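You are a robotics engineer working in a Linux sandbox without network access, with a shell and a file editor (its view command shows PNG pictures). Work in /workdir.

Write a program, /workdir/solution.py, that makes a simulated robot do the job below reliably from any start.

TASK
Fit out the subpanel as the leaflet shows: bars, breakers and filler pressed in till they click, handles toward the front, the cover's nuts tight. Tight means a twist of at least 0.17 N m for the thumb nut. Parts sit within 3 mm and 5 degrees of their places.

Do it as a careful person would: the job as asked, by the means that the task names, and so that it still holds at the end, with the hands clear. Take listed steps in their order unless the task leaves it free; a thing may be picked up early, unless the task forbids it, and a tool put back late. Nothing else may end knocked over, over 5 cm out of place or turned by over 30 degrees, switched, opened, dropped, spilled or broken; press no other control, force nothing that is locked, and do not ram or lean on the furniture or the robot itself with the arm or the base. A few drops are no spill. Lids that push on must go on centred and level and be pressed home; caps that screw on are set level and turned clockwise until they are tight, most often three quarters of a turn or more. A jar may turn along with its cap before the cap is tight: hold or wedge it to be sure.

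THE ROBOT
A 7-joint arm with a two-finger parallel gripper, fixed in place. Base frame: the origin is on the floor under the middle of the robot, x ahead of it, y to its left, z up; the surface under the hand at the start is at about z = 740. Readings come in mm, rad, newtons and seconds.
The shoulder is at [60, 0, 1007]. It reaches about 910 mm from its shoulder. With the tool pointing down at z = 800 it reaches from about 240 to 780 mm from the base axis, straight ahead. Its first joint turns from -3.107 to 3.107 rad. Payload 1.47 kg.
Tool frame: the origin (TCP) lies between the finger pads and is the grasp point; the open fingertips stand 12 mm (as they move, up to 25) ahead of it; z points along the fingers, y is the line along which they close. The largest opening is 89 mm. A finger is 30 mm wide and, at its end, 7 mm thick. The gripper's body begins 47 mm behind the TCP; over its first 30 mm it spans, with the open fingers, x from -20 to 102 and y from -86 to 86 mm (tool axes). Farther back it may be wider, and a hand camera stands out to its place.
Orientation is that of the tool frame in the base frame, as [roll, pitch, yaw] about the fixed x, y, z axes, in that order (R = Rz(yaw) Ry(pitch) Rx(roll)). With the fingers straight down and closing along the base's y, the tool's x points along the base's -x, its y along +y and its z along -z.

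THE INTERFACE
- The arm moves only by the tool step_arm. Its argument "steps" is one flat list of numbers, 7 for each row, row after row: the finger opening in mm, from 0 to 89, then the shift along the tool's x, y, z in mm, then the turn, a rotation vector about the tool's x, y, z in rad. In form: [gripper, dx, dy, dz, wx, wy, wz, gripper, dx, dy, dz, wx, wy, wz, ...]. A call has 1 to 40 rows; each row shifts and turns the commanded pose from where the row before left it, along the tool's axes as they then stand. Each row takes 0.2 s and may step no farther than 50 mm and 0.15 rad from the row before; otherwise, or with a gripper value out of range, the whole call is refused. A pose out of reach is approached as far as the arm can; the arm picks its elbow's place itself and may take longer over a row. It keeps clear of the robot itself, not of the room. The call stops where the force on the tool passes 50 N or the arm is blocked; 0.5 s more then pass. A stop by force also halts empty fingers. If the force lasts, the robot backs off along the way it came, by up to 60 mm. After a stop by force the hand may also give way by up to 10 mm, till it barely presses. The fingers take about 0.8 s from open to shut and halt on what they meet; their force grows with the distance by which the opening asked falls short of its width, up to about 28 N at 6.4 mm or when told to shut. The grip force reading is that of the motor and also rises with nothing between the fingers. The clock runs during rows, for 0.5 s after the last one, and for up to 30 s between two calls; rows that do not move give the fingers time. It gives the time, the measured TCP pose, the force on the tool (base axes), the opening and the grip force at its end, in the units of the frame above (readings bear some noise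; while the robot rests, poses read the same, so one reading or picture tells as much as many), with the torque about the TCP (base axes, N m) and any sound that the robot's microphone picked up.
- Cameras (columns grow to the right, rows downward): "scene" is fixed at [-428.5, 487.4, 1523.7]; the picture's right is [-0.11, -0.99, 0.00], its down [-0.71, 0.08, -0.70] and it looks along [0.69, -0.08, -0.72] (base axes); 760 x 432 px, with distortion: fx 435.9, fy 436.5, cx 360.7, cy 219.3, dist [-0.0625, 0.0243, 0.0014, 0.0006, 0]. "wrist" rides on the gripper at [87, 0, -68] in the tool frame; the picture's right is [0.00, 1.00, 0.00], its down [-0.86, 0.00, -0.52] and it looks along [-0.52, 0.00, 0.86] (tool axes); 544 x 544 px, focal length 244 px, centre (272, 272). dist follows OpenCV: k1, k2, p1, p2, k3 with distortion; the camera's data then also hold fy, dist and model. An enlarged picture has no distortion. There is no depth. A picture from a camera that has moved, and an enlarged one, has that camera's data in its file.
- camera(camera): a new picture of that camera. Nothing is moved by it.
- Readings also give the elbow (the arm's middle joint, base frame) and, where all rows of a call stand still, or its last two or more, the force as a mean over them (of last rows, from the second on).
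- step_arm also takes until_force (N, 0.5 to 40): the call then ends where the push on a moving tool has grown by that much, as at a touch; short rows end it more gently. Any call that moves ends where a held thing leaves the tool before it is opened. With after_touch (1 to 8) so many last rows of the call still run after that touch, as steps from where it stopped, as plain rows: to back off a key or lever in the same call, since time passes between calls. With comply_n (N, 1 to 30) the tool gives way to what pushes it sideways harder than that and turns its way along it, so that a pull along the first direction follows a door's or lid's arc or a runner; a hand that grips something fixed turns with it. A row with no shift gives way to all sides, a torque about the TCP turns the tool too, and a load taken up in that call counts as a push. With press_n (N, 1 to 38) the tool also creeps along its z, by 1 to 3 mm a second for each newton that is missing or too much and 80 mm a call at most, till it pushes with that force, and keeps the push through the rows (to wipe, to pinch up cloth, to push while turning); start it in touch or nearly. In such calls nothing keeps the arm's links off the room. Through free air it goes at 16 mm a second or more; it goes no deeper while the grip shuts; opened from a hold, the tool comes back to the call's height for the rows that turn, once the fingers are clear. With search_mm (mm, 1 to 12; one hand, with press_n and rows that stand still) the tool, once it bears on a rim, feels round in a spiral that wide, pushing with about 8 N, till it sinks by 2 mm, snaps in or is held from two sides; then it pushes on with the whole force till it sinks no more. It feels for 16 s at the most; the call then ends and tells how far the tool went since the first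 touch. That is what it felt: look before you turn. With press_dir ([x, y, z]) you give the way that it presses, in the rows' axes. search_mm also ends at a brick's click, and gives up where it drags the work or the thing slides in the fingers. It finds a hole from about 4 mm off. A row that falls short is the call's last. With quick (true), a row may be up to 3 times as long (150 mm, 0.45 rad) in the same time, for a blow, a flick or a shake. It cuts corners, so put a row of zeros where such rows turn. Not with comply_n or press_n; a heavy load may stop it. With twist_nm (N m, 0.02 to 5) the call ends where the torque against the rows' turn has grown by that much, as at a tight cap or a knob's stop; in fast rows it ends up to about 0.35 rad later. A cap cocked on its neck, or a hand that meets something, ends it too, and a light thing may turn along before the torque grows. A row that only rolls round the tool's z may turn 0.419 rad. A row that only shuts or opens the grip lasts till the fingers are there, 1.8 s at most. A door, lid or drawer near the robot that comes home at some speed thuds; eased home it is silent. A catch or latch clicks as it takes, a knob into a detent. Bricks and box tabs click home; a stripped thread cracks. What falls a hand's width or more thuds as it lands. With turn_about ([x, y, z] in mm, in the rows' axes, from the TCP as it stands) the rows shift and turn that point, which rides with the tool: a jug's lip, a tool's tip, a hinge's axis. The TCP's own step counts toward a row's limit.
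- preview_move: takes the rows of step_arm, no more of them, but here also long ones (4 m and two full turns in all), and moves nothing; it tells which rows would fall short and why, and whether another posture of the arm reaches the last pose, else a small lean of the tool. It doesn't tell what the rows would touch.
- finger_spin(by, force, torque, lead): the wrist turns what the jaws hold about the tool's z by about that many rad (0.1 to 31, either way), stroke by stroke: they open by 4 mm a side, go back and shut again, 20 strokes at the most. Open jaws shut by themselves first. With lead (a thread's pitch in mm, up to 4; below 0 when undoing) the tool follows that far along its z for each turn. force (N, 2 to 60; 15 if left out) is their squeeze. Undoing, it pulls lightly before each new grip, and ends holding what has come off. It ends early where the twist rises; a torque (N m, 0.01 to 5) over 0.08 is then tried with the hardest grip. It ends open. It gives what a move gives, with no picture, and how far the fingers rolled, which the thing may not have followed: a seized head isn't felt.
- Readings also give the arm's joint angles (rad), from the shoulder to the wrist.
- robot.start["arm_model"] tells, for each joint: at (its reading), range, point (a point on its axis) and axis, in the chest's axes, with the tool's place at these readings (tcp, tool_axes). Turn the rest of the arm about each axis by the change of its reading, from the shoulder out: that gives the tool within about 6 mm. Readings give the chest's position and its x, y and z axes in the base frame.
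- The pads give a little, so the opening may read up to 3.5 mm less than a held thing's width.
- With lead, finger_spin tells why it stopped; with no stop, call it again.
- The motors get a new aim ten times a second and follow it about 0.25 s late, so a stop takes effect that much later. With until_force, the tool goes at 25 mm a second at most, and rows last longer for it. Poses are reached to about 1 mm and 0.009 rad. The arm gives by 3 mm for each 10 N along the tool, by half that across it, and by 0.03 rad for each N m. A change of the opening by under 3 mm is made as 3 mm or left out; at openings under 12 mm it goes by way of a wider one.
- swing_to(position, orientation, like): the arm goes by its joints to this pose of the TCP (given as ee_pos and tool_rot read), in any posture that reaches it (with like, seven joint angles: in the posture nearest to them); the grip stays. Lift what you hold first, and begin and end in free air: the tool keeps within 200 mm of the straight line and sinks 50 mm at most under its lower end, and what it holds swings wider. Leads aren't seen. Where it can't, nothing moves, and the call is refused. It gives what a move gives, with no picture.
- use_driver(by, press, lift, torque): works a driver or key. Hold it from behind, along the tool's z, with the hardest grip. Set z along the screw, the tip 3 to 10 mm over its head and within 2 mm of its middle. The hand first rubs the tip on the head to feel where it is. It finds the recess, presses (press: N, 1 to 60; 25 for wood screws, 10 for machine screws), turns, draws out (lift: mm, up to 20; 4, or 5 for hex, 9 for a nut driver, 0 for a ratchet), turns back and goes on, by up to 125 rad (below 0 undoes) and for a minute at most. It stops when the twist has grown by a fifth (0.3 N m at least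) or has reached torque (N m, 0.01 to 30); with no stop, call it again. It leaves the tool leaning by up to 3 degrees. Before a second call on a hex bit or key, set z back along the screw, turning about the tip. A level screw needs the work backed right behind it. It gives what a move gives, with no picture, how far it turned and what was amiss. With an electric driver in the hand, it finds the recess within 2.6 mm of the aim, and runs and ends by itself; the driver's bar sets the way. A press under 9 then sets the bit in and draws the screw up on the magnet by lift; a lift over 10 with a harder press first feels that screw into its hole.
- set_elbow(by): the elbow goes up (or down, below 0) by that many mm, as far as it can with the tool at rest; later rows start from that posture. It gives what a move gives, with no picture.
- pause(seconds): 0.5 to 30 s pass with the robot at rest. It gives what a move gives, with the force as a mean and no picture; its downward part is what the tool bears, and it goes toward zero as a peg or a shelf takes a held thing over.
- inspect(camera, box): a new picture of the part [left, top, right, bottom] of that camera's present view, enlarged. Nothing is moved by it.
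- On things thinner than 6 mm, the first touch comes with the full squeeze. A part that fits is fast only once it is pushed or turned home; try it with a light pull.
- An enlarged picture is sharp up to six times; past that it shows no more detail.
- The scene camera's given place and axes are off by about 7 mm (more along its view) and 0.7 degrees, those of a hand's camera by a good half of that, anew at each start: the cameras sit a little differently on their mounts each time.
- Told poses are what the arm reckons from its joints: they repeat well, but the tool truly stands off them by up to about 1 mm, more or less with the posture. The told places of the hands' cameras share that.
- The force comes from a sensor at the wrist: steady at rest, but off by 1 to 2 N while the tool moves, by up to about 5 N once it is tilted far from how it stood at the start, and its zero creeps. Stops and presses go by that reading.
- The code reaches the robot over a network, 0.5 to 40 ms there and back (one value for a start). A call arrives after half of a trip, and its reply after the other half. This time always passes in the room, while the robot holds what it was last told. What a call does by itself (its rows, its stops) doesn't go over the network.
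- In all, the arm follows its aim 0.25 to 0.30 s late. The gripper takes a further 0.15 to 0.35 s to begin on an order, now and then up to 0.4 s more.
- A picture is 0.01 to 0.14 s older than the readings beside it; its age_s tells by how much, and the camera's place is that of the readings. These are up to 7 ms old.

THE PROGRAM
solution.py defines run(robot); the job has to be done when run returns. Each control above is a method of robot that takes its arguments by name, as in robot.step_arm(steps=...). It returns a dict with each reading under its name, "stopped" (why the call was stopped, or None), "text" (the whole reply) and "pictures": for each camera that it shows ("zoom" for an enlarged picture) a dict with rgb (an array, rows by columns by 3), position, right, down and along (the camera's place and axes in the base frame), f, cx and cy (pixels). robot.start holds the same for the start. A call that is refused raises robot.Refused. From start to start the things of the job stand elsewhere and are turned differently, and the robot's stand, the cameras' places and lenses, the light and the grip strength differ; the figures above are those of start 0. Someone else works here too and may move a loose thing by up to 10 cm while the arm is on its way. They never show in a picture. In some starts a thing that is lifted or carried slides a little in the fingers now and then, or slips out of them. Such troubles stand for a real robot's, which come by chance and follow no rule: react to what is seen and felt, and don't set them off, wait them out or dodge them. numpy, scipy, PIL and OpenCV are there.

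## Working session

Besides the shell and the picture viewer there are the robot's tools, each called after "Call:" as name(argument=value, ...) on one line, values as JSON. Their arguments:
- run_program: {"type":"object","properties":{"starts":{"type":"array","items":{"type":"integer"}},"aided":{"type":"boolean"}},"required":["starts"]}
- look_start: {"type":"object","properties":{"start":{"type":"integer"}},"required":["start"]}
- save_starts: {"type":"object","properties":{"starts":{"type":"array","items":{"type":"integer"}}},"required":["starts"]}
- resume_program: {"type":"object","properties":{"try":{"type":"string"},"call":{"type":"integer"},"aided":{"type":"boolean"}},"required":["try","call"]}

Start 0 reads:
time_s: 0.0
ee_pos: [392.6, 233.1, 1119.3]
tool_rot: [3.14, 0.0, -3.138]
wrist_force: [0.0, 0.0, 0.0]
moment: [0.0, 0.0, 0.0]
finger_gap: 88.8
finger_force: 0.0
joint angles: [0.777, -0.234, -0.14, 1.847, -0.031, 1.524, -2.505]
elbow: [53.1, -16.8, 1303.9]
chest position: [-0.2, 0.0, 1006.9]
chest axes: [[1.0, 0.0, 0.0], [0.0, 1.0, 0.0], [0.0, 0.0, 1.0]]
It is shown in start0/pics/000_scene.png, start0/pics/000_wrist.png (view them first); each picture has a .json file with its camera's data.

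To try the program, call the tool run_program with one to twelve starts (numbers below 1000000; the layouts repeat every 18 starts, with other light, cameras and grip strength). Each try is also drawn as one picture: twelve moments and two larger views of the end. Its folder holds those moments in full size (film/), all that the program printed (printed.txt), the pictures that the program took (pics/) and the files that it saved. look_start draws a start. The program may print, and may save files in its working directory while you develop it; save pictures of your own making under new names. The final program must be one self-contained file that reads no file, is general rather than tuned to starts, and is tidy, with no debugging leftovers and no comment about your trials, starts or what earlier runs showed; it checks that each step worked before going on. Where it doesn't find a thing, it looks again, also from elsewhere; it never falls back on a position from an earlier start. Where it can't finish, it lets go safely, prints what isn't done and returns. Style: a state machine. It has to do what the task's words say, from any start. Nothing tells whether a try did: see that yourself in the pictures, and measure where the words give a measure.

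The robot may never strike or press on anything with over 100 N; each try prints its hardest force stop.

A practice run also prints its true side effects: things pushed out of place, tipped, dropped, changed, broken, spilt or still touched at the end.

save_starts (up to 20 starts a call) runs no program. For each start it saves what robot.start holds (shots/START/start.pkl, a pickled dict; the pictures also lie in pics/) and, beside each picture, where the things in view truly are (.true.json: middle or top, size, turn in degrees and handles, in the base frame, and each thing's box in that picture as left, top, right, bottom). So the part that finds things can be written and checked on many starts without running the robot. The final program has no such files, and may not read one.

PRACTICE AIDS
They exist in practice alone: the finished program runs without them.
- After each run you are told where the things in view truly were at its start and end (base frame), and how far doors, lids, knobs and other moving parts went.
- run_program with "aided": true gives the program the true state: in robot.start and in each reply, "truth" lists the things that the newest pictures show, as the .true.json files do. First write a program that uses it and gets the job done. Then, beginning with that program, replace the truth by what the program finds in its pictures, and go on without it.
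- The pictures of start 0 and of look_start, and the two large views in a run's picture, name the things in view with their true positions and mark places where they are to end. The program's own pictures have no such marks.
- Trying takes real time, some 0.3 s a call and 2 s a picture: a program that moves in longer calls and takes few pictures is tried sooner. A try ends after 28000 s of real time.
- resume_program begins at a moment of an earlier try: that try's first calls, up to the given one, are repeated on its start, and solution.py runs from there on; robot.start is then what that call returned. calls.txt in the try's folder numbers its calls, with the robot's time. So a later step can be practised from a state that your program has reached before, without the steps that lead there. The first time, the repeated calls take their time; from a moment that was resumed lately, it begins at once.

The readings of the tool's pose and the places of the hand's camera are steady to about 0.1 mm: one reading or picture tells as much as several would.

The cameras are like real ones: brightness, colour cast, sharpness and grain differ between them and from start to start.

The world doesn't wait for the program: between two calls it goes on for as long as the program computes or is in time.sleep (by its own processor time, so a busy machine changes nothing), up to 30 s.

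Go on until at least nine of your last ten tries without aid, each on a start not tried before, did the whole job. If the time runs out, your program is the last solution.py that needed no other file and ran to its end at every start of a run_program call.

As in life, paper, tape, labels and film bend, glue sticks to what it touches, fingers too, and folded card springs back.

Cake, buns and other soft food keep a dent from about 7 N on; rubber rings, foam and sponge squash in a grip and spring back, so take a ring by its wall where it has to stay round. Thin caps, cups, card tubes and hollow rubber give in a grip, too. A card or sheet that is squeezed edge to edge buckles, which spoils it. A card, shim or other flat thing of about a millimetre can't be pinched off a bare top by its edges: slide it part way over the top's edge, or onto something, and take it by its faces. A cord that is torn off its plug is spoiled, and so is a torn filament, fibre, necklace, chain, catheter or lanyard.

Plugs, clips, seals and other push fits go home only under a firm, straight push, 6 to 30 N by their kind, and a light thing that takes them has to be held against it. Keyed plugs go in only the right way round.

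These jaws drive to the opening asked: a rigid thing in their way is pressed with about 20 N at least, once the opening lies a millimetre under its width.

```bash
cd /workdir; ls -laR . | head -50; cat start0/pics/*.json; nproc; free -g; python3 -V
```

```text
.:
total 16
drwxr-xr-x  4 agent agent 4096 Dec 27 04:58 .
drwxr-xr-x 22 root  root  4096 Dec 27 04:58 ..
drwxr-xr-x  2 agent agent 4096 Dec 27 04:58 pics
drwxr-xr-x  3 agent agent 4096 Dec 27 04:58 start0

./pics:
total 8
drwxr-xr-x 2 agent agent 4096 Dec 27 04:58 .
drwxr-xr-x 4 agent agent 4096 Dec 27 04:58 ..

./start0:
total 12
drwxr-xr-x 3 agent agent 4096 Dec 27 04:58 .
drwxr-xr-x 4 agent agent 4096 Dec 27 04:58 ..
drwxr-xr-x 2 agent agent 4096 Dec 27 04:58 pics

./start0/pics:
total 924
drwxr-xr-x 2 agent agent   4096 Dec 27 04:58 .
drwxr-xr-x 3 agent agent   4096 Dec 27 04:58 ..
-rw-r--r-- 1 agent agent    276 Jan  1  1970 000_scene.json
-rw-r--r-- 1 agent agent 478699 Jan  1  1970 000_scene.png
-rw-r--r-- 1 agent agent    193 Jan  1  1970 000_wrist.json
-rw-r--r-- 1 agent agent 448294 Jan  1  1970 000_wrist.png
{"position": [-428.5, 487.4, 1523.7], "right": [-0.1108, -0.9938, 0.0], "down": [-0.7138, 0.0796, -0.6958], "along": [0.6915, -0.0771, -0.7183], "f": 435.9, "cx": 360.7, "cy": 219.3, "fy": 436.5, "dist": [-0.0625, 0.0243, 0.0014, 0.0006, 0], "model": "radial", "age_s": 0.105}{"position": [305.0, 233.3, 1186.8], "right": [-0.0026, 1.0, 0.0016], "down": [0.8551, 0.0014, 0.5185], "along": [0.5184, 0.0027, -0.8551], "f": 244.4, "cx": 272.0, "cy": 272.0, "age_s": 0.034}2
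               total        used        free      shared  buff/cache   available
Mem:               3           0           3           0           0           3
Swap:              0           0           0
Python 3.13.15
```

View /workdir/start0/pics/000_scene.png

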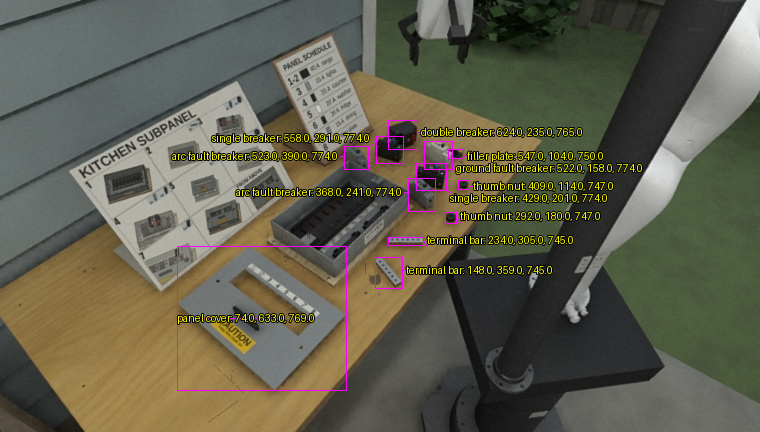

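View /workdir/start0/pics/000_wrist.png

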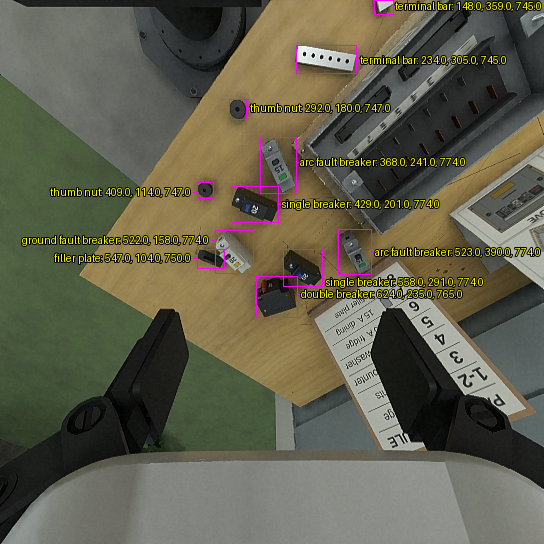

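Call:
save_starts(starts=[0,1,2,3,4,5,6,7,8,9,10,11,12,13,14,15,16,17])

```text
shots/0: start.pkl, pics/000_scene.true.json, pics/000_wrist.true.json
shots/1: start.pkl, pics/000_scene.true.json, pics/000_wrist.true.json
shots/2: start.pkl, pics/000_scene.true.json, pics/000_wrist.true.json
shots/3: start.pkl, pics/000_scene.true.json, pics/000_wrist.true.json
shots/4: start.pkl, pics/000_scene.true.json, pics/000_wrist.true.json
shots/5: start.pkl, pics/000_scene.true.json, pics/000_wrist.true.json
shots/6: start.pkl, pics/000_scene.true.json, pics/000_wrist.true.json
shots/7: start.pkl, pics/000_scene.true.json, pics/000_wrist.true.json
shots/8: start.pkl, pics/000_scene.true.json, pics/000_wrist.true.json
shots/9: start.pkl, pics/000_scene.true.json, pics/000_wrist.true.json
shots/10: start.pkl, pics/000_scene.true.json, pics/000_wrist.true.json
shots/11: start.pkl, pics/000_scene.true.json, pics/000_wrist.true.json
shots/12: start.pkl, pics/000_scene.true.json, pics/000_wrist.true.json
shots/13: start.pkl, pics/000_scene.true.json, pics/000_wrist.true.json
shots/14: start.pkl, pics/000_scene.true.json, pics/000_wrist.true.json
shots/15: start.pkl, pics/000_scene.true.json, pics/000_wrist.true.json
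shots/16: start.pkl, pics/000_scene.true.json, pics/000_wrist.true.json
shots/17: start.pkl, pics/000_scene.true.json, pics/000_wrist.true.json
```

Call:
look_start(start=1)

```text
time_s: 0.0
ee_pos: [393.3, -56.1, 1051.0]
tool_rot: [3.14, 0.002, 3.138]
wrist_force: [0.0, 0.0, 0.0]
moment: [0.0, 0.0, 0.0]
finger_gap: 88.8
finger_force: 0.1
joint angles: [1.176, -0.958, -0.853, 2.199, -0.667, 1.667, -2.621]
elbow: [12.0, -217.9, 1203.8]
chest position: [0.1, 0.0, 1007.0]
chest axes: [[1.0, 0.0004, 0.0], [-0.0004, 1.0, 0.0], [0.0, 0.0, 1.0]]
pictures: runs/002_start1/pics/000_scene.png, runs/002_start1/pics/000_wrist.png
```

View /workdir/runs/002_start1/pics/000_scene.png

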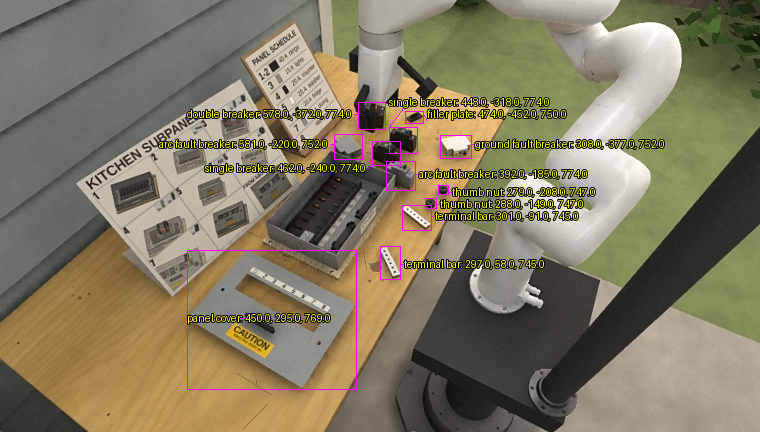

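View /workdir/runs/002_start1/pics/000_wrist.png

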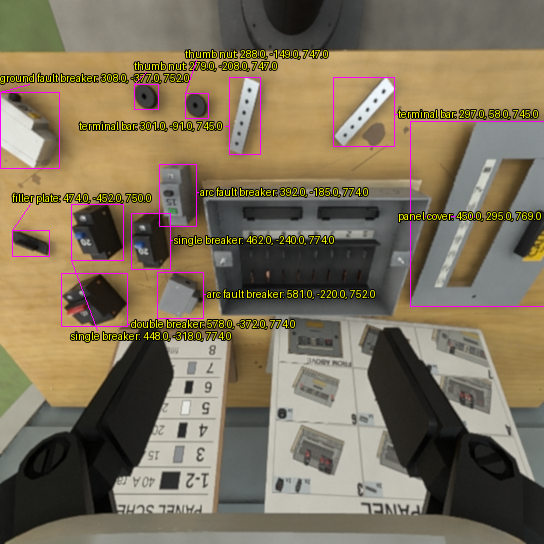

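```bash
cd /workdir; ls -R shots/0; cat shots/0/pics/000_scene.true.json; echo; python3 -c "
import pickle
s=pickle.load(open('shots/0/start.pkl','rb'))
for k,v in s.items():
    if k=='pictures':
        for c,p in v.items(): print(c,{a:(b if a!='rgb' else b.shape) for a,b in p.items()})
    else: print(k,v)
"; pip list 2>/dev/null
```

```text
shots/0:
pics
start.pkl

shots/0/pics:
000_scene.json
000_scene.png
000_scene.true.json
000_wrist.json
000_wrist.png
000_wrist.true.json
{"time_s": 0.0, "things": [{"name": "panel cover", "centre": [74.0, 633.0, 769.0], "size": [288.0, 198.0, 22.0], "yaw": -135.0, "tilt": 0, "foot_top_z": [758.0, 780.0], "box": [177, 246, 346, 390]}, {"name": "terminal bar", "centre": [148.0, 359.0, 745.0], "size": [80.0, 10.0, 18.0], "yaw": -155.0, "tilt": 90, "foot_top_z": [740.0, 750.0], "box": [375, 257, 402, 288]}, {"name": "terminal bar", "centre": [234.0, 305.0, 745.0], "size": [80.0, 10.0, 18.0], "yaw": -97.0, "tilt": 90, "foot_top_z": [740.0, 750.0], "box": [388, 237, 423, 245]}, {"name": "double breaker", "centre": [624.0, 235.0, 765.0], "size": [50.0, 74.0, 68.0], "yaw": 19.0, "tilt": 90, "foot_top_z": [740.0, 790.0], "box": [388, 120, 417, 149]}, {"name": "arc fault breaker", "centre": [368.0, 241.0, 774.0], "size": [25.0, 74.0, 68.0], "yaw": -63.0, "tilt": 0, "foot_top_z": [740.0, 807.0], "box": [408, 178, 435, 211]}, {"name": "single breaker", "centre": [558.0, 291.0, 774.0], "size": [25.0, 74.0, 68.0], "yaw": -34.0, "tilt": 0, "foot_top_z": [740.0, 807.0], "box": [376, 136, 403, 163]}, {"name": "ground fault breaker", "centre": [522.0, 158.0, 774.0], "size": [25.0, 74.0, 68.0], "yaw": -51.0, "tilt": 0, "foot_top_z": [740.0, 807.0], "box": [424, 141, 452, 169]}, {"name": "single breaker", "centre": [429.0, 201.0, 774.0], "size": [25.0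, 74.0, 68.0], "yaw": -23.0, "tilt": 0, "foot_top_z": [740.0, 807.0], "box": [416, 163, 446, 190]}, {"name": "arc fault breaker", "centre": [523.0, 390.0, 774.0], "size": [25.0, 74.0, 68.0], "yaw": -58.0, "tilt": 0, "foot_top_z": [740.0, 807.0], "box": [344, 146, 368, 169]}, {"name": "filler plate", "centre": [547.0, 104.0, 750.0], "size": [24.0, 52.0, 20.0], "yaw": 153.0, "tilt": 0, "foot_top_z": [740.0, 760.0], "box": [448, 149, 463, 158]}, {"name": "thumb nut", "centre": [292.0, 180.0, 747.0], "size": [25.0, 25.0, 15.0], "yaw": 8.0, "tilt": 0, "foot_top_z": [740.0, 755.0], "box": [445, 212, 456, 223]}, {"name": "thumb nut", "centre": [409.0, 114.0, 747.0], "size": [25.0, 25.0, 15.0], "yaw": -67.0, "tilt": 0, "foot_top_z": [740.0, 755.0], "box": [458, 180, 469, 189]}]}
stopped None
text time_s: 0.0
ee_pos: [392.6, 233.1, 1119.3]
tool_rot: [3.14, 0.0, -3.138]
wrist_force: [0.0, 0.0, 0.0]
moment: [0.0, 0.0, 0.0]
finger_gap: 88.8
finger_force: 0.0
joint angles: [0.777, -0.234, -0.14, 1.847, -0.031, 1.524, -2.505]
elbow: [53.1, -16.8, 1303.9]
chest position: [-0.2, 0.0, 1006.9]
chest axes: [[1.0, 0.0, 0.0], [0.0, 1.0, 0.0], [0.0, 0.0, 1.0]]
time_s 0.0
ee_pos [392.6, 233.1, 1119.3]
tool_rot [3.14, 0.0, -3.138]
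wrist_force [0.0, 0.0, 0.0]
moment [0.0, 0.0, 0.0]
finger_gap 88.8
finger_force 0.0
joint angles [0.777, -0.234, -0.14, 1.847, -0.031, 1.524, -2.505]
elbow [53.1, -16.8, 1303.9]
chest position [-0.2, 0.0, 1006.9]
chest axes [[1.0, 0.0, 0.0], [0.0, 1.0, 0.0], [0.0, 0.0, 1.0]]
scene {'position': array([-428.5,  487.4, 1523.7]), 'right': array([-0.1108, -0.9938,  0.    ]), 'down': array([-0.7138,  0.0796, -0.6958]), 'along': array([ 0.6915, -0.0771, -0.7183]), 'f': 435.9, 'cx': 360.7, 'cy': 219.3, 'fy': 436.5, 'dist': array([-0.0625,  0.0243,  0.0014,  0.0006,  0.    ]), 'model': 'radial', 'age_s': 0.105, 'rgb': (432, 760, 3)}
wrist {'position': array([ 305. ,  233.3, 1186.8]), 'right': array([-0.0026,  1.    ,  0.0016]), 'down': array([0.8551, 0.0014, 0.5185]), 'along': array([ 0.5184,  0.0027, -0.8551]), 'f': 244.4, 'cx': 272.0, 'cy': 272.0, 'age_s': 0.034, 'rgb': (544, 544, 3)}
arm_model {'at': [0.77615, -0.23318, -0.14032, 1.84708, -0.03194, 1.52437, -2.50385], 'range': [[-3.05433, 3.05433], [-2.02458, 2.05949], [-3.05433, 3.05433], [-0.05236, 3.15905], [-3.05433, 3.05433], [-1.65806, 3.10669], [-3.05433, 3.05433]], 'point': [[60.0, 0.0, 0.0], [60.0, 0.0, 0.0], [11.7, -47.4, 285.1], [52.9, -17.3, 297.1], [331.5, 187.4, 359.0], [331.5, 187.4, 359.0], [392.4, 233.0, 262.1]], 'axis': [[0.0, 0.0, 1.0], [-0.7005, 0.7137, 0.0], [-0.165, -0.1619, 0.9729], [-0.5965, 0.802, 0.0323], [0.8007, 0.5974, -0.0452], [-0.598, 0.8015, 0.0004], [0.0007, 0.0011, -1.0]], 'slides': [False, False, False, False, False, False, False], 'tcp': [392.6, 233.1, 112.3], 'tool_axes': [[-1.0, -0.0032, -0.0007], [-0.0032, 1.0, 0.0011], [0.0007, 0.0011, -1.0]]}
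```

```bash
cd /workdir; python3 -c "
import json,pickle
for i in range(18):
    s=pickle.load(open(f'shots/{i}/start.pkl','rb'))
    print('START',i,s['ee_pos'],s['tool_rot'],s['joint angles'], s['pictures']['scene']['position'], s['pictures']['wrist']['f'])
    t=json.load(open(f'shots/{i}/pics/000_scene.true.json'))
    for x in t['things']:
        print('   ',x['name'],x['centre'],x['yaw'],x['tilt'],x['foot_top_z'], {k:v for k,v in x.items() if k not in ('name','centre','yaw','tilt','foot_top_z','size','box')} or '')
"
python3 -c "
from PIL import Image
for k in range(3):
    im=Image.new('RGB',(760*2,432*3))
    for j in range(6):
        im.paste(Image.open(f'/workdir/shots/{k*6+j}/pics/000_scene.png'),((j%2)*760,(j//2)*432))
    im.save(f'/tmp/sc{k}.png')
"; python3 -c "import cv2,scipy,numpy,PIL;print(cv2.__version__,scipy.__version__,numpy.__version__,PIL.__version__)"; python3 -c "import torch"; python3 -c "import sklearn"; python3 -c "import matplotlib"; which gcc g++ cc
```

```text
START 0 [392.6, 233.1, 1119.3] [3.14, 0.0, -3.138] [0.777, -0.234, -0.14, 1.847, -0.031, 1.524, -2.505] [-428.5  487.4 1523.7] 244.4
    panel cover [74.0, 633.0, 769.0] -135.0 0 [758.0, 780.0] 
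    terminal bar [148.0, 359.0, 745.0] -155.0 90 [740.0, 750.0] 
    terminal bar [234.0, 305.0, 745.0] -97.0 90 [740.0, 750.0] 
    double breaker [624.0, 235.0, 765.0] 19.0 90 [740.0, 790.0] 
    arc fault breaker [368.0, 241.0, 774.0] -63.0 0 [740.0, 807.0] 
    single breaker [558.0, 291.0, 774.0] -34.0 0 [740.0, 807.0] 
    ground fault breaker [522.0, 158.0, 774.0] -51.0 0 [740.0, 807.0] 
    single breaker [429.0, 201.0, 774.0] -23.0 0 [740.0, 807.0] 
    arc fault breaker [523.0, 390.0, 774.0] -58.0 0 [740.0, 807.0] 
    filler plate [547.0, 104.0, 750.0] 153.0 0 [740.0, 760.0] 
    thumb nut [292.0, 180.0, 747.0] 8.0 0 [740.0, 755.0] 
    thumb nut [409.0, 114.0, 747.0] -67.0 0 [740.0, 755.0] 
START 1 [393.3, -56.1, 1051.0] [3.14, 0.002, 3.138] [1.176, -0.958, -0.853, 2.199, -0.667, 1.667, -2.621] [  67.1  570.5 1577.9] 244.4
    panel cover [450.0, 295.0, 769.0] -180.0 0 [758.0, 780.0] 
    terminal bar [297.0, 58.0, 745.0] 139.0 90 [740.0, 750.0] 
    terminal bar [301.0, -91.0, 745.0] -19.0 90 [740.0, 750.0] 
    double breaker [578.0, -372.0, 774.0] -68.0 0 [740.0, 807.0] 
    arc fault breaker [392.0, -185.0, 774.0] -93.0 0 [740.0, 807.0] 
    single breaker [462.0, -240.0, 774.0] -93.0 0 [740.0, 807.0] 
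    ground fault breaker [308.0, -377.0, 752.0] -45.0 90 [740.0, 765.0] 
    single breaker [448.0, -318.0, 774.0] -90.0 0 [740.0, 807.0] 
    arc fault breaker [581.0, -220.0, 752.0] -121.0 90 [740.0, 765.0] 
    filler plate [474.0, -452.0, 750.0] -29.0 0 [740.0, 760.0] 
    thumb nut [279.0, -208.0, 747.0] -79.0 0 [740.0, 755.0] 
    thumb nut [288.0, -149.0, 747.0] -155.0 0 [740.0, 755.0] 
START 2 [157.2, 395.6, 1052.5] [-3.141, 0.0, -3.14] [1.319, -0.243, 0.009, 2.051, 0.002, 1.335, -1.813] [ 405.4 -230.1 1648.3] 244.4
    panel cover [110.0, 598.0, 769.0] -135.0 0 [758.0, 780.0] 
    terminal bar [134.0, 394.0, 745.0] 135.0 90 [740.0, 750.0] 
    terminal bar [315.0, 200.0, 745.0] 33.0 90 [740.0, 750.0] 
    double breaker [653.0, 177.0, 774.0] -25.0 0 [740.0, 807.0] 
    arc fault breaker [430.0, 191.0, 774.0] -46.0 0 [740.0, 807.0] 
    single breaker [570.0, 233.0, 752.0] 9.0 90 [740.0, 765.0] 
    ground fault breaker [585.0, 88.0, 774.0] -54.0 0 [740.0, 807.0] 
    single breaker [506.0, 166.0, 774.0] -45.0 0 [740.0, 807.0] 
    arc fault breaker [545.0, 359.0, 774.0] -10.0 0 [740.0, 807.0] 
    filler plate [501.0, 67.0, 750.0] -132.0 0 [740.0, 760.0] 
    thumb nut [267.0, 250.0, 747.0] -26.0 0 [740.0, 755.0] 
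    thumb nut [382.0, 73.0, 747.0] -33.0 0 [740.0, 755.0] 
START 3 [458.0, -66.8, 1042.6] [-3.141, 0.0, -3.141] [-0.682, -0.288, 0.45, 2.087, 0.129, 1.316, 2.861] [ 711.2 -299.3 1594.6] 244.4
    panel cover [180.0, 527.0, 769.0] -135.0 0 [758.0, 780.0] 
    terminal bar [241.0, 273.0, 745.0] -98.0 90 [740.0, 750.0] 
    terminal bar [320.0, 207.0, 745.0] -84.0 90 [740.0, 750.0] 
    double breaker [756.0, 148.0, 774.0] -48.0 0 [740.0, 807.0] 
    arc fault breaker [490.0, 150.0, 774.0] -56.0 0 [740.0, 807.0] 
    single breaker [680.0, 192.0, 752.0] 147.0 90 [740.0, 765.0] 
    ground fault breaker [641.0, 15.0, 752.0] -147.0 90 [740.0, 765.0] 
    single breaker [562.0, 83.0, 774.0] -48.0 0 [740.0, 807.0] 
    arc fault breaker [586.0, 223.0, 774.0] -53.0 0 [740.0, 807.0] 
    filler plate [518.0, -27.0, 750.0] -178.0 0 [740.0, 760.0] 
    thumb nut [405.0, 55.0, 747.0] -59.0 0 [740.0, 755.0] 
    thumb nut [542.0, 127.0, 747.0] -50.0 0 [740.0, 755.0] 
START 4 [423.7, 39.5, 1092.6] [-3.142, 0.0, 3.141] [1.419, -0.752, -0.866, 2.016, -0.55, 1.656, -2.484] [-233.3  701.9 1587.1] 244.4
    panel cover [145.0, 704.0, 769.0] -135.0 0 [758.0, 780.0] 
    terminal bar [155.0, 447.0, 749.0] -50.0 0 [740.0, 758.0] 
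    terminal bar [302.0, 376.0, 749.0] -58.0 0 [740.0, 758.0] 
    double breaker [699.0, 260.0, 774.0] -60.0 0 [740.0, 807.0] 
    arc fault breaker [441.0, 304.0, 774.0] -62.0 0 [740.0, 807.0] 
    single breaker [675.0, 389.0, 752.0] 46.0 90 [740.0, 765.0] 
    ground fault breaker [590.0, 223.0, 774.0] -45.0 0 [740.0, 807.0] 
    single breaker [553.0, 290.0, 752.0] 22.0 90 [740.0, 765.0] 
    arc fault breaker [580.0, 429.0, 774.0] -54.0 0 [740.0, 807.0] 
    filler plate [641.0, 186.0, 750.0] -57.0 0 [740.0, 760.0] 
    thumb nut [360.0, 236.0, 747.0] -102.0 0 [740.0, 755.0] 
    thumb nut [473.0, 242.0, 747.0] -28.0 0 [740.0, 755.0] 
START 5 [369.0, -24.1, 1097.2] [3.142, 0.002, -3.14] [1.26, -0.984, -0.733, 2.126, -0.609, 1.806, -2.506] [ 939.7 -649.6 1653.8] 244.4
    panel cover [180.0, 527.0, 769.0] -135.0 0 [758.0, 780.0] 
    terminal bar [255.0, 231.0, 749.0] -35.0 0 [740.0, 758.0] 
    terminal bar [358.0, 162.0, 745.0] -23.0 90 [740.0, 750.0] 
    double breaker [713.0, 118.0, 774.0] -43.0 0 [740.0, 807.0] 
    arc fault breaker [502.0, 139.0, 774.0] -74.0 0 [740.0, 807.0] 
    single breaker [594.0, 251.0, 774.0] -43.0 0 [740.0, 807.0] 
    ground fault breaker [656.0, 46.0, 752.0] 159.0 90 [740.0, 765.0] 
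    single breaker [564.0, 93.0, 774.0] -23.0 0 [740.0, 807.0] 
    arc fault breaker [600.0, 188.0, 774.0] -49.0 0 [740.0, 807.0] 
    filler plate [602.0, -47.0, 750.0] 56.0 0 [740.0, 760.0] 
    thumb nut [426.0, 116.0, 747.0] -50.0 0 [740.0, 755.0] 
    thumb nut [473.0, 48.0, 747.0] -18.0 0 [740.0, 755.0] 
START 6 [399.4, 286.7, 1058.2] [3.141, -0.002, 3.14] [0.709, -0.119, -0.007, 1.908, 0.0, 1.353, -2.438] [-634.2  677.2 1542.2] 244.4
    panel cover [251.0, 598.0, 769.0] -135.0 0 [758.0, 780.0] 
    terminal bar [313.0, 332.0, 749.0] -34.0 0 [740.0, 758.0] 
    terminal bar [453.0, 199.0, 745.0] 13.0 90 [740.0, 750.0] 
    double breaker [825.0, 217.0, 765.0] 120.0 90 [740.0, 790.0] 
    arc fault breaker [607.0, 223.0, 774.0] -24.0 0 [740.0, 807.0] 
    single breaker [772.0, 269.0, 774.0] -54.0 0 [740.0, 807.0] 
    ground fault breaker [746.0, 146.0, 774.0] -24.0 0 [740.0, 807.0] 
    single breaker [707.0, 183.0, 774.0] -48.0 0 [740.0, 807.0] 
    arc fault breaker [699.0, 341.0, 774.0] -59.0 0 [740.0, 807.0] 
    filler plate [688.0, 89.0, 750.0] 30.0 0 [740.0, 760.0] 
    thumb nut [505.0, 151.0, 747.0] -30.0 0 [740.0, 755.0] 
    thumb nut [591.0, 133.0, 747.0] -71.0 0 [740.0, 755.0] 
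START 7 [195.8, 307.5, 1058.1] [-3.14, 0.0, -3.142] [1.133, -0.487, 0.017, 2.239, 0.009, 1.391, -1.995] [ 699.8 -337.9 1563.3] 244.4
    panel cover [191.0, 584.0, 769.0] 34.0 0 [758.0, 780.0] 
    terminal bar [271.0, 284.0, 745.0] -100.0 90 [740.0, 750.0] 
    terminal bar [405.0, 185.0, 749.0] -53.0 0 [740.0, 758.0] 
    double breaker [735.0, 44.0, 765.0] -149.0 90 [740.0, 790.0] 
    arc fault breaker [558.0, 177.0, 774.0] -56.0 0 [740.0, 807.0] 
    single breaker [705.0, 222.0, 774.0] -53.0 0 [740.0, 807.0] 
    ground fault breaker [620.0, 13.0, 774.0] -64.0 0 [740.0, 807.0] 
    single breaker [634.0, 155.0, 774.0] -18.0 0 [740.0, 807.0] 
    arc fault breaker [640.0, 285.0, 774.0] -67.0 0 [740.0, 807.0] 
    filler plate [355.0, 254.0, 750.0] 128.0 0 [740.0, 760.0] 
    thumb nut [453.0, 130.0, 747.0] -33.0 0 [740.0, 755.0] 
    thumb nut [497.0, 108.0, 747.0] -14.0 0 [740.0, 755.0] 
START 8 [378.2, 368.4, 1098.5] [-3.14, -0.002, 3.14] [0.857, 0.037, 0.0, 1.621, 0.0, 1.485, -2.281] [-313.7  494.1 1556.7] 244.4
    panel cover [145.0, 633.0, 769.0] -135.0 0 [758.0, 780.0] 
    terminal bar [211.0, 360.0, 745.0] -58.0 90 [740.0, 750.0] 
    terminal bar [290.0, 295.0, 745.0] 40.0 90 [740.0, 750.0] 
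    double breaker [709.0, 263.0, 774.0] -28.0 0 [740.0, 807.0] 
    arc fault breaker [485.0, 248.0, 774.0] -42.0 0 [740.0, 807.0] 
    single breaker [650.0, 328.0, 774.0] -61.0 0 [740.0, 807.0] 
    ground fault breaker [620.0, 170.0, 774.0] -77.0 0 [740.0, 807.0] 
    single breaker [573.0, 223.0, 774.0] -52.0 0 [740.0, 807.0] 
    arc fault breaker [541.0, 342.0, 752.0] -12.0 90 [740.0, 765.0] 
    filler plate [722.0, 95.0, 750.0] -15.0 0 [740.0, 760.0] 
    thumb nut [305.0, 244.0, 747.0] -79.0 0 [740.0, 755.0] 
    thumb nut [470.0, 139.0, 747.0] -31.0 0 [740.0, 755.0] 
START 9 [342.6, -311.4, 1112.7] [3.141, 0.0, -3.141] [-0.398, -0.201, -0.38, 1.82, -0.075, 1.508, 2.374] [ 188.9  541.2 1699.4] 244.4
    panel cover [617.0, 410.0, 769.0] 12.0 0 [758.0, 780.0] 
    terminal bar [445.0, 208.0, 745.0] 45.0 90 [740.0, 750.0] 
    terminal bar [472.0, 56.0, 745.0] -87.0 90 [740.0, 750.0] 
    double breaker [729.0, -232.0, 774.0] -98.0 0 [740.0, 807.0] 
    arc fault breaker [594.0, -55.0, 774.0] -88.0 0 [740.0, 807.0] 
    single breaker [748.0, -140.0, 774.0] -92.0 0 [740.0, 807.0] 
    ground fault breaker [579.0, -249.0, 774.0] -64.0 0 [740.0, 807.0] 
    single breaker [610.0, -130.0, 774.0] -59.0 0 [740.0, 807.0] 
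    arc fault breaker [745.0, -49.0, 774.0] -106.0 0 [740.0, 807.0] 
    filler plate [445.0, -176.0, 750.0] -14.0 0 [740.0, 760.0] 
    thumb nut [464.0, -27.0, 747.0] -73.0 0 [740.0, 755.0] 
    thumb nut [532.0, -177.0, 747.0] -155.0 0 [740.0, 755.0] 
START 10 [424.3, 323.7, 1059.7] [-3.138, 0.002, -3.14] [0.691, 0.028, 0.038, 1.742, -0.003, 1.372, -2.414] [-563.5  579.4 1470.3] 244.4
    panel cover [82.0, 605.0, 769.0] 115.0 0 [758.0, 780.0] 
    terminal bar [188.0, 325.0, 745.0] -113.0 90 [740.0, 750.0] 
    terminal bar [231.0, 232.0, 749.0] -65.0 0 [740.0, 758.0] 
    double breaker [698.0, 142.0, 765.0] 94.0 90 [740.0, 790.0] 
    arc fault breaker [455.0, 220.0, 774.0] -58.0 0 [740.0, 807.0] 
    single breaker [606.0, 212.0, 752.0] -25.0 90 [740.0, 765.0] 
    ground fault breaker [573.0, 98.0, 774.0] -23.0 0 [740.0, 807.0] 
    single breaker [500.0, 132.0, 774.0] -74.0 0 [740.0, 807.0] 
    arc fault breaker [527.0, 299.0, 774.0] -60.0 0 [740.0, 807.0] 
    filler plate [505.0, -7.0, 750.0] 73.0 0 [740.0, 760.0] 
    thumb nut [340.0, 152.0, 747.0] -53.0 0 [740.0, 755.0] 
    thumb nut [404.0, 165.0, 747.0] -33.0 0 [740.0, 755.0] 
    subpanel leaflet [445.0, 682.0, 873.0] -41.0 0 [740.0, 1005.0] 
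START 11 [39.2, 429.4, 1041.2] [-3.14, 0.0, -3.14] [1.592, -0.166, 0.024, 2.005, 0.003, 1.302, -1.527] [ 499.  -340.7 1386.1] 244.4
    panel cover [145.0, 704.0, 769.0] -135.0 0 [758.0, 780.0] 
    terminal bar [191.0, 468.0, 745.0] -127.0 90 [740.0, 750.0] 
    terminal bar [324.0, 313.0, 745.0] -113.0 90 [740.0, 750.0] 
    double breaker [704.0, 311.0, 774.0] -45.0 0 [740.0, 807.0] 
    arc fault breaker [509.0, 319.0, 774.0] -20.0 0 [740.0, 807.0] 
    single breaker [625.0, 351.0, 774.0] -58.0 0 [740.0, 807.0] 
    ground fault breaker [485.0, 150.0, 774.0] -50.0 0 [740.0, 807.0] 
    single breaker [546.0, 230.0, 774.0] -80.0 0 [740.0, 807.0] 
    arc fault breaker [577.0, 386.0, 774.0] -60.0 0 [740.0, 807.0] 
    filler plate [389.0, 215.0, 750.0] 63.0 0 [740.0, 760.0] 
    thumb nut [437.0, 279.0, 747.0] -57.0 0 [740.0, 755.0] 
    thumb nut [449.0, 222.0, 747.0] -49.0 0 [740.0, 755.0] 
START 12 [249.4, -303.6, 1081.3] [-3.142, -0.002, -3.14] [-0.99, -0.407, -0.017, 2.112, -0.009, 1.438, 2.136] [  65.8  450.5 1702.2] 244.4
    panel cover [464.0, 307.0, 769.0] 9.0 0 [758.0, 780.0] 
    terminal bar [343.0, 96.0, 745.0] -85.0 90 [740.0, 750.0] 
    terminal bar [292.0, -15.0, 745.0] -37.0 90 [740.0, 750.0] 
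    double breaker [548.0, -399.0, 774.0] -104.0 0 [740.0, 807.0] 
    arc fault breaker [408.0, -221.0, 774.0] -51.0 0 [740.0, 807.0] 
    single breaker [526.0, -313.0, 774.0] -104.0 0 [740.0, 807.0] 
    ground fault breaker [425.0, -400.0, 774.0] -86.0 0 [740.0, 807.0] 
    single breaker [365.0, -312.0, 774.0] -99.0 0 [740.0, 807.0] 
    arc fault breaker [520.0, -244.0, 774.0] -81.0 0 [740.0, 807.0] 
    filler plate [279.0, -382.0, 750.0] -159.0 0 [740.0, 760.0] 
    thumb nut [289.0, -103.0, 747.0] -101.0 0 [740.0, 755.0] 
    thumb nut [322.0, -187.0, 747.0] -113.0 0 [740.0, 755.0] 
START 13 [279.1, 442.8, 1121.0] [3.14, 0.0, 3.142] [1.087, 0.075, 0.026, 1.51, 0.0, 1.557, -2.03] [ 700.2 -411.9 1440.2] 244.4
    panel cover [251.0, 598.0, 769.0] -135.0 0 [758.0, 780.0] 
    terminal bar [365.0, 311.0, 749.0] -26.0 0 [740.0, 758.0] 
    terminal bar [423.0, 212.0, 745.0] 102.0 90 [740.0, 750.0] 
    double breaker [848.0, 198.0, 774.0] -57.0 0 [740.0, 807.0] 
    arc fault breaker [581.0, 236.0, 752.0] -69.0 90 [740.0, 765.0] 
    single breaker [747.0, 289.0, 774.0] -35.0 0 [740.0, 807.0] 
    ground fault breaker [698.0, 143.0, 774.0] -53.0 0 [740.0, 807.0] 
    single breaker [604.0, 146.0, 774.0] -43.0 0 [740.0, 807.0] 
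    arc fault breaker [679.0, 339.0, 774.0] -45.0 0 [740.0, 807.0] 
    filler plate [733.0, 62.0, 750.0] 28.0 0 [740.0, 760.0] 
    thumb nut [660.0, 199.0, 747.0] -67.0 0 [740.0, 755.0] 
    thumb nut [555.0, 62.0, 747.0] 128.0 0 [740.0, 755.0] 
START 14 [382.2, 261.0, 1105.0] [-3.141, 0.0, 3.142] [0.735, -0.209, -0.047, 1.868, -0.01, 1.484, -2.452] [-434.4  482.  1450.4] 244.4
    panel cover [145.0, 704.0, 769.0] -135.0 0 [758.0, 780.0] 
    terminal bar [158.0, 450.0, 749.0] -75.0 0 [740.0, 758.0] 
    terminal bar [336.0, 304.0, 745.0] -129.0 90 [740.0, 750.0] 
    double breaker [697.0, 233.0, 774.0] -32.0 0 [740.0, 807.0] 
    arc fault breaker [478.0, 300.0, 774.0] -52.0 0 [740.0, 807.0] 
    single breaker [646.0, 380.0, 774.0] -48.0 0 [740.0, 807.0] 
    ground fault breaker [491.0, 164.0, 774.0] -37.0 0 [740.0, 807.0] 
    single breaker [576.0, 243.0, 774.0] -33.0 0 [740.0, 807.0] 
    arc fault breaker [573.0, 406.0, 774.0] -17.0 0 [740.0, 807.0] 
    filler plate [455.0, 340.0, 750.0] -51.0 0 [740.0, 760.0] 
    thumb nut [385.0, 235.0, 747.0] 38.0 0 [740.0, 755.0] 
    thumb nut [444.0, 230.0, 747.0] -57.0 0 [740.0, 755.0] 
START 15 [342.2, 390.1, 1075.4] [-3.141, 0.0, -3.141] [0.908, 0.009, 0.038, 1.721, 0.0, 1.412, -2.197] [-500.3  427.3 1397.3] 244.4
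    panel cover [145.0, 633.0, 769.0] -135.0 0 [758.0, 780.0] 
    terminal bar [226.0, 346.0, 749.0] -72.0 0 [740.0, 758.0] 
    terminal bar [317.0, 290.0, 749.0] -47.0 0 [740.0, 758.0] 
    double breaker [722.0, 250.0, 765.0] -84.0 90 [740.0, 790.0] 
    arc fault breaker [454.0, 239.0, 774.0] -56.0 0 [740.0, 807.0] 
    single breaker [645.0, 336.0, 774.0] -47.0 0 [740.0, 807.0] 
    ground fault breaker [507.0, 87.0, 774.0] -15.0 0 [740.0, 807.0] 
    single breaker [564.0, 199.0, 752.0] -44.0 90 [740.0, 765.0] 
    arc fault breaker [608.0, 374.0, 774.0] -36.0 0 [740.0, 807.0] 
    filler plate [580.0, 31.0, 750.0] -169.0 0 [740.0, 760.0] 
    thumb nut [357.0, 211.0, 747.0] 29.0 0 [740.0, 755.0] 
    thumb nut [384.0, 157.0, 747.0] 44.0 0 [740.0, 755.0] 
START 16 [389.7, 29.8, 1054.0] [-3.141, 0.0, 3.139] [1.368, -0.923, -0.819, 2.213, -0.623, 1.648, -2.4] [-403.4  379.5 1400.5] 244.4
    panel cover [216.0, 562.0, 769.0] -135.0 0 [758.0, 780.0] 
    terminal bar [244.0, 347.0, 749.0] -62.0 0 [740.0, 758.0] 
    terminal bar [367.0, 259.0, 749.0] -45.0 0 [740.0, 758.0] 
    double breaker [754.0, 181.0, 765.0] -48.0 90 [740.0, 790.0] 
    arc fault breaker [564.0, 180.0, 774.0] -71.0 0 [740.0, 807.0] 
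    single breaker [686.0, 223.0, 774.0] -45.0 0 [740.0, 807.0] 
    ground fault breaker [723.0, 78.0, 774.0] -52.0 0 [740.0, 807.0] 
    single breaker [607.0, 120.0, 774.0] -42.0 0 [740.0, 807.0] 
    arc fault breaker [675.0, 279.0, 774.0] -40.0 0 [740.0, 807.0] 
    filler plate [586.0, 10.0, 750.0] -133.0 0 [740.0, 760.0] 
    thumb nut [481.0, 111.0, 747.0] -31.0 0 [740.0, 755.0] 
    thumb nut [523.0, 93.0, 747.0] -42.0 0 [740.0, 755.0] 
START 17 [492.2, 88.2, 1048.8] [3.141, 0.0, 3.141] [1.665, -0.508, -1.189, 1.925, -0.471, 1.438, -2.548] [-423.2  561.1 1531.8] 244.4
    panel cover [123.0, 716.0, 769.0] 12.0 0 [758.0, 780.0] 
    terminal bar [190.0, 474.0, 749.0] -11.0 0 [740.0, 758.0] 
    terminal bar [285.0, 336.0, 745.0] 134.0 90 [740.0, 750.0] 
    double breaker [707.0, 316.0, 774.0] -22.0 0 [740.0, 807.0] 
    arc fault breaker [463.0, 321.0, 774.0] -40.0 0 [740.0, 807.0] 
    single breaker [654.0, 372.0, 774.0] -40.0 0 [740.0, 807.0] 
    ground fault breaker [565.0, 208.0, 774.0] -45.0 0 [740.0, 807.0] 
    single breaker [558.0, 344.0, 774.0] -44.0 0 [740.0, 807.0] 
    arc fault breaker [594.0, 450.0, 774.0] -13.0 0 [740.0, 807.0] 
    filler plate [633.0, 177.0, 750.0] -3.0 0 [740.0, 760.0] 
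    thumb nut [480.0, 248.0, 747.0] -120.0 0 [740.0, 755.0] 
    thumb nut [402.0, 213.0, 747.0] -63.0 0 [740.0, 755.0] 
4.12.0 1.16.1 2.3.5 12.3.0Traceback (most recent call last):
  File "<string>", line 1, in <module>
    import torch
ModuleNotFoundError: No module named 'torch'
Traceback (most recent call last):
  File "<string>", line 1, in <module>
    import sklearn
ModuleNotFoundError: No module named 'sklearn'
Traceback (most recent call last):
  File "<string>", line 1, in <module>
    import matplotlib
ModuleNotFoundError: No module named 'matplotlib'
which: no gcc in (/usr/local/sbin:/usr/local/bin:/usr/sbin:/usr/bin:/sbin:/bin)
which: no g++ in (/usr/local/sbin:/usr/local/bin:/usr/sbin:/usr/bin:/sbin:/bin)
which: no cc in (/usr/local/sbin:/usr/local/bin:/usr/sbin:/usr/bin:/sbin:/bin)
```

View /tmp/sc0.png

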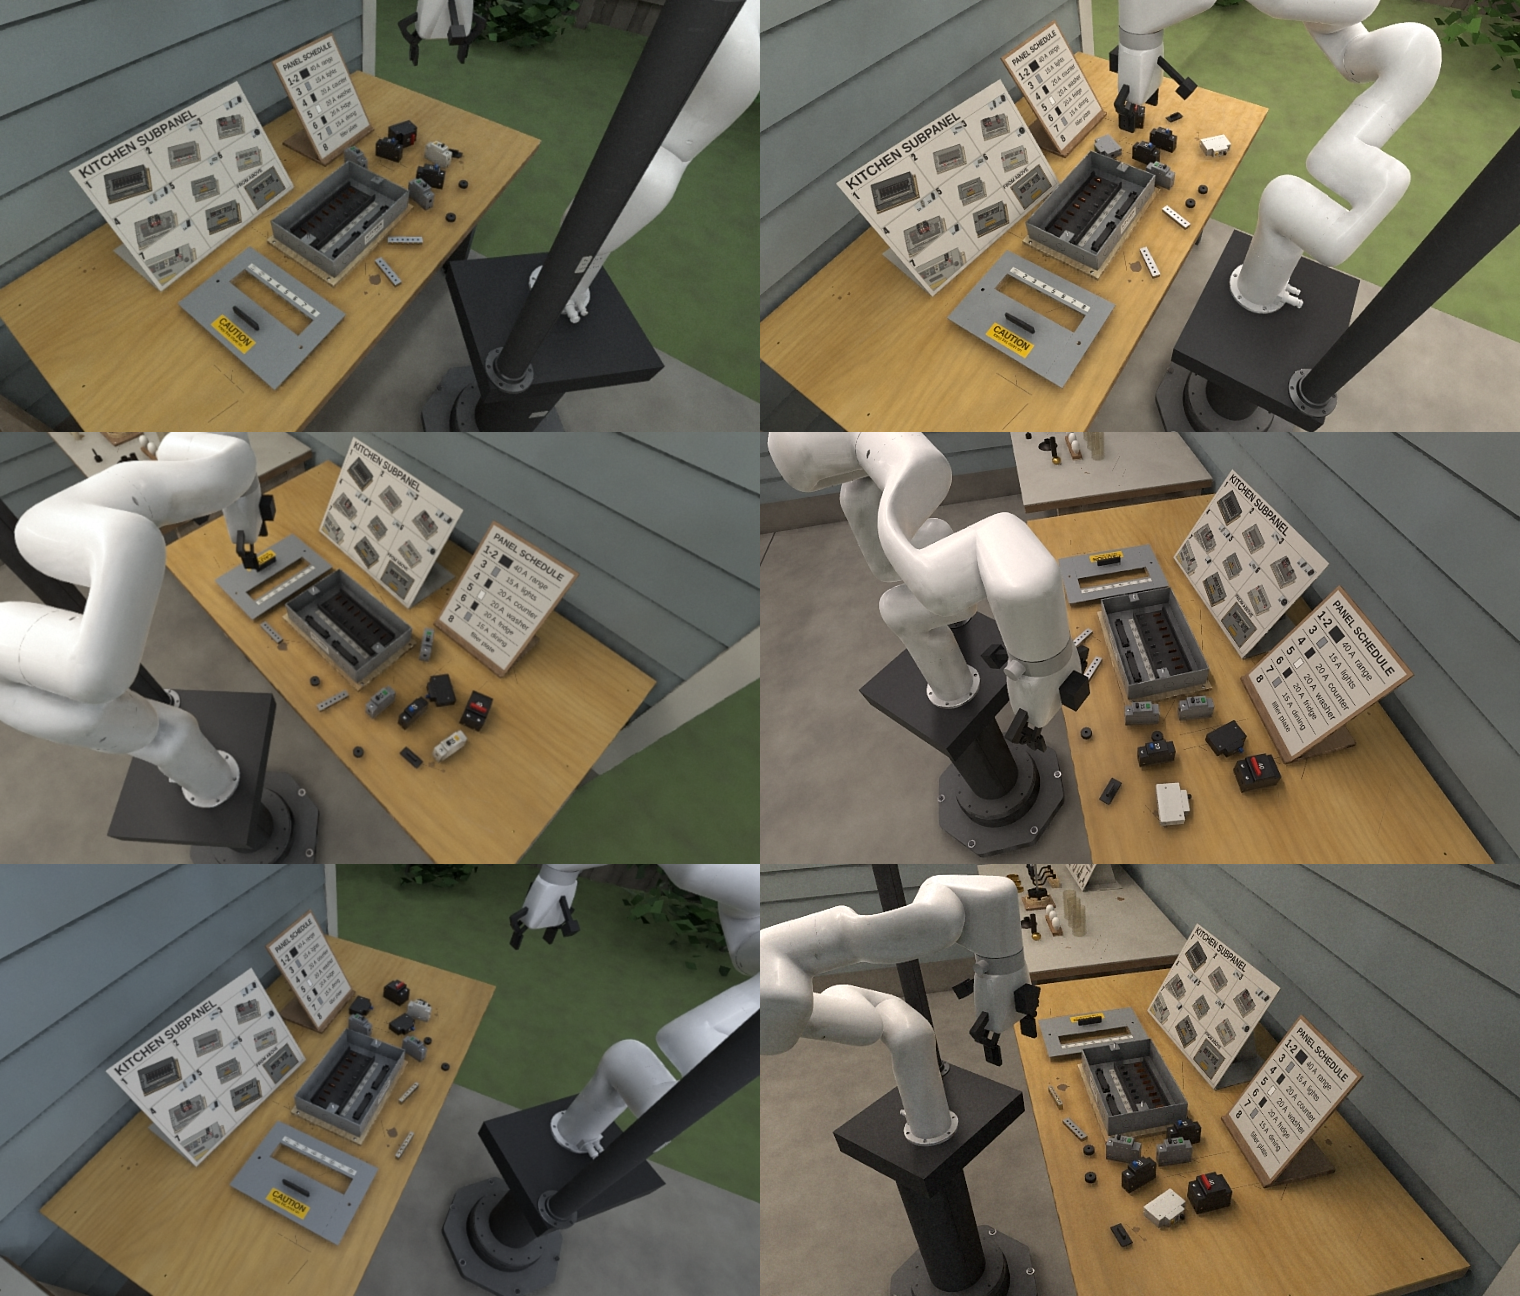

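```bash
mkdir -p /workdir/dev && cd /workdir && cat > dev/base.py <<'EOF'
import numpy as np, cv2, pickle
from scipy.spatial.transform import Rotation as Rot

def rpy(r): return Rot.from_euler('xyz', r).as_matrix()
def Rz(a): return Rot.from_rotvec([0,0,a]).as_matrix()
DOWN = np.diag([-1.,1.,-1.])
def down(yaw=0., pitch=0.):
    return Rz(yaw) @ DOWN @ Rot.from_rotvec([0,pitch,0]).as_matrix()

class Arm:
    def __init__(s, robot):
        s.r = robot; s.take(robot.start); s.grip = 88.
        s.n=0
    def take(s, rep):
        s.rep = rep
        if 'ee_pos' in rep:
            s.p = np.array(rep['ee_pos'], float); s.R = rpy(rep['tool_rot'])
        return rep
    def rows(s, p, R, step=45., turn=0.14, p0=None, R0=None):
        p0 = s.p if p0 is None else p0; R0 = s.R if R0 is None else R0
        rv = Rot.from_matrix(R0.T @ R).as_rotvec(); d = np.asarray(p,float)-p0
        n = max(1,int(np.ceil(max(np.linalg.norm(d)/step, np.linalg.norm(rv)/turn))))
        out=[]
        for i in range(n):
            Ri = R0 @ Rot.from_rotvec(rv*i/n).as_matrix()
            out.append([s.grip,*(Ri.T@d/n),*(rv/n)])
        return out
    def run(s, rows, **kw):
        for i in range(0,len(rows),40):
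            rep = s.take(s.r.step_arm(steps=[float(v) for r in rows[i:i+40] for v in r], **kw))
            if rep['stopped']: break
        return rep
    def go(s, p, R=None, step=45., turn=0.14, **kw):
        R = s.R if R is None else R
        rep = s.run(s.rows(p,R,step,turn), **kw)
        print('go',np.round(p,1),'err',np.round(s.p-p,1),np.round(Rot.from_matrix(R.T@s.R).as_rotvec(),3),rep['stopped'],rep['wrist_force'],'t',rep['time_s'],'q',rep['joint angles'],list(rep['pictures']))
        return rep
    def jaw(s, g, n=5):
        s.grip=g
        return s.run([[g,0,0,0,0,0,0]]*n)
    def snap(s, name, box=None, cam='wrist'):
        rep = s.r.camera(camera=cam) if box is None else s.r.inspect(camera=cam, box=[int(b) for b in box])
        pic = list(rep['pictures'].values())[0]
        pickle.dump((pic,{k:v for k,v in rep.items() if k!='pictures'}),open(name+'.pkl','wb'))
        cv2.imwrite(name+'.png', pic['rgb'][:,:,::-1])
        return pic
EOF
cat > dev/e1.py <<'EOF'
def run(robot):
    a = Arm(robot)
    print(robot.start['truth'])
    r=a.go([480,130,1080], down(0,-0.45)); print(r['text'])
    a.snap('leaf')
    a.snap('leafz',[100,100,444,444])
    a.go([480,-220,1080], down(0,-0.45))
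    a.snap('sched')
    a.go([500,0,960], down(0,0.25))
    a.snap('box')
    p=a.snap('boxz',[136,136,408,408]); print({k:(v if k!='rgb' else v.shape) for k,v in p.items()})
    print(robot.camera(camera='wrist')['text'])
EOF
cat dev/base.py dev/e1.py > solution.py
```

```text
(no output)
```

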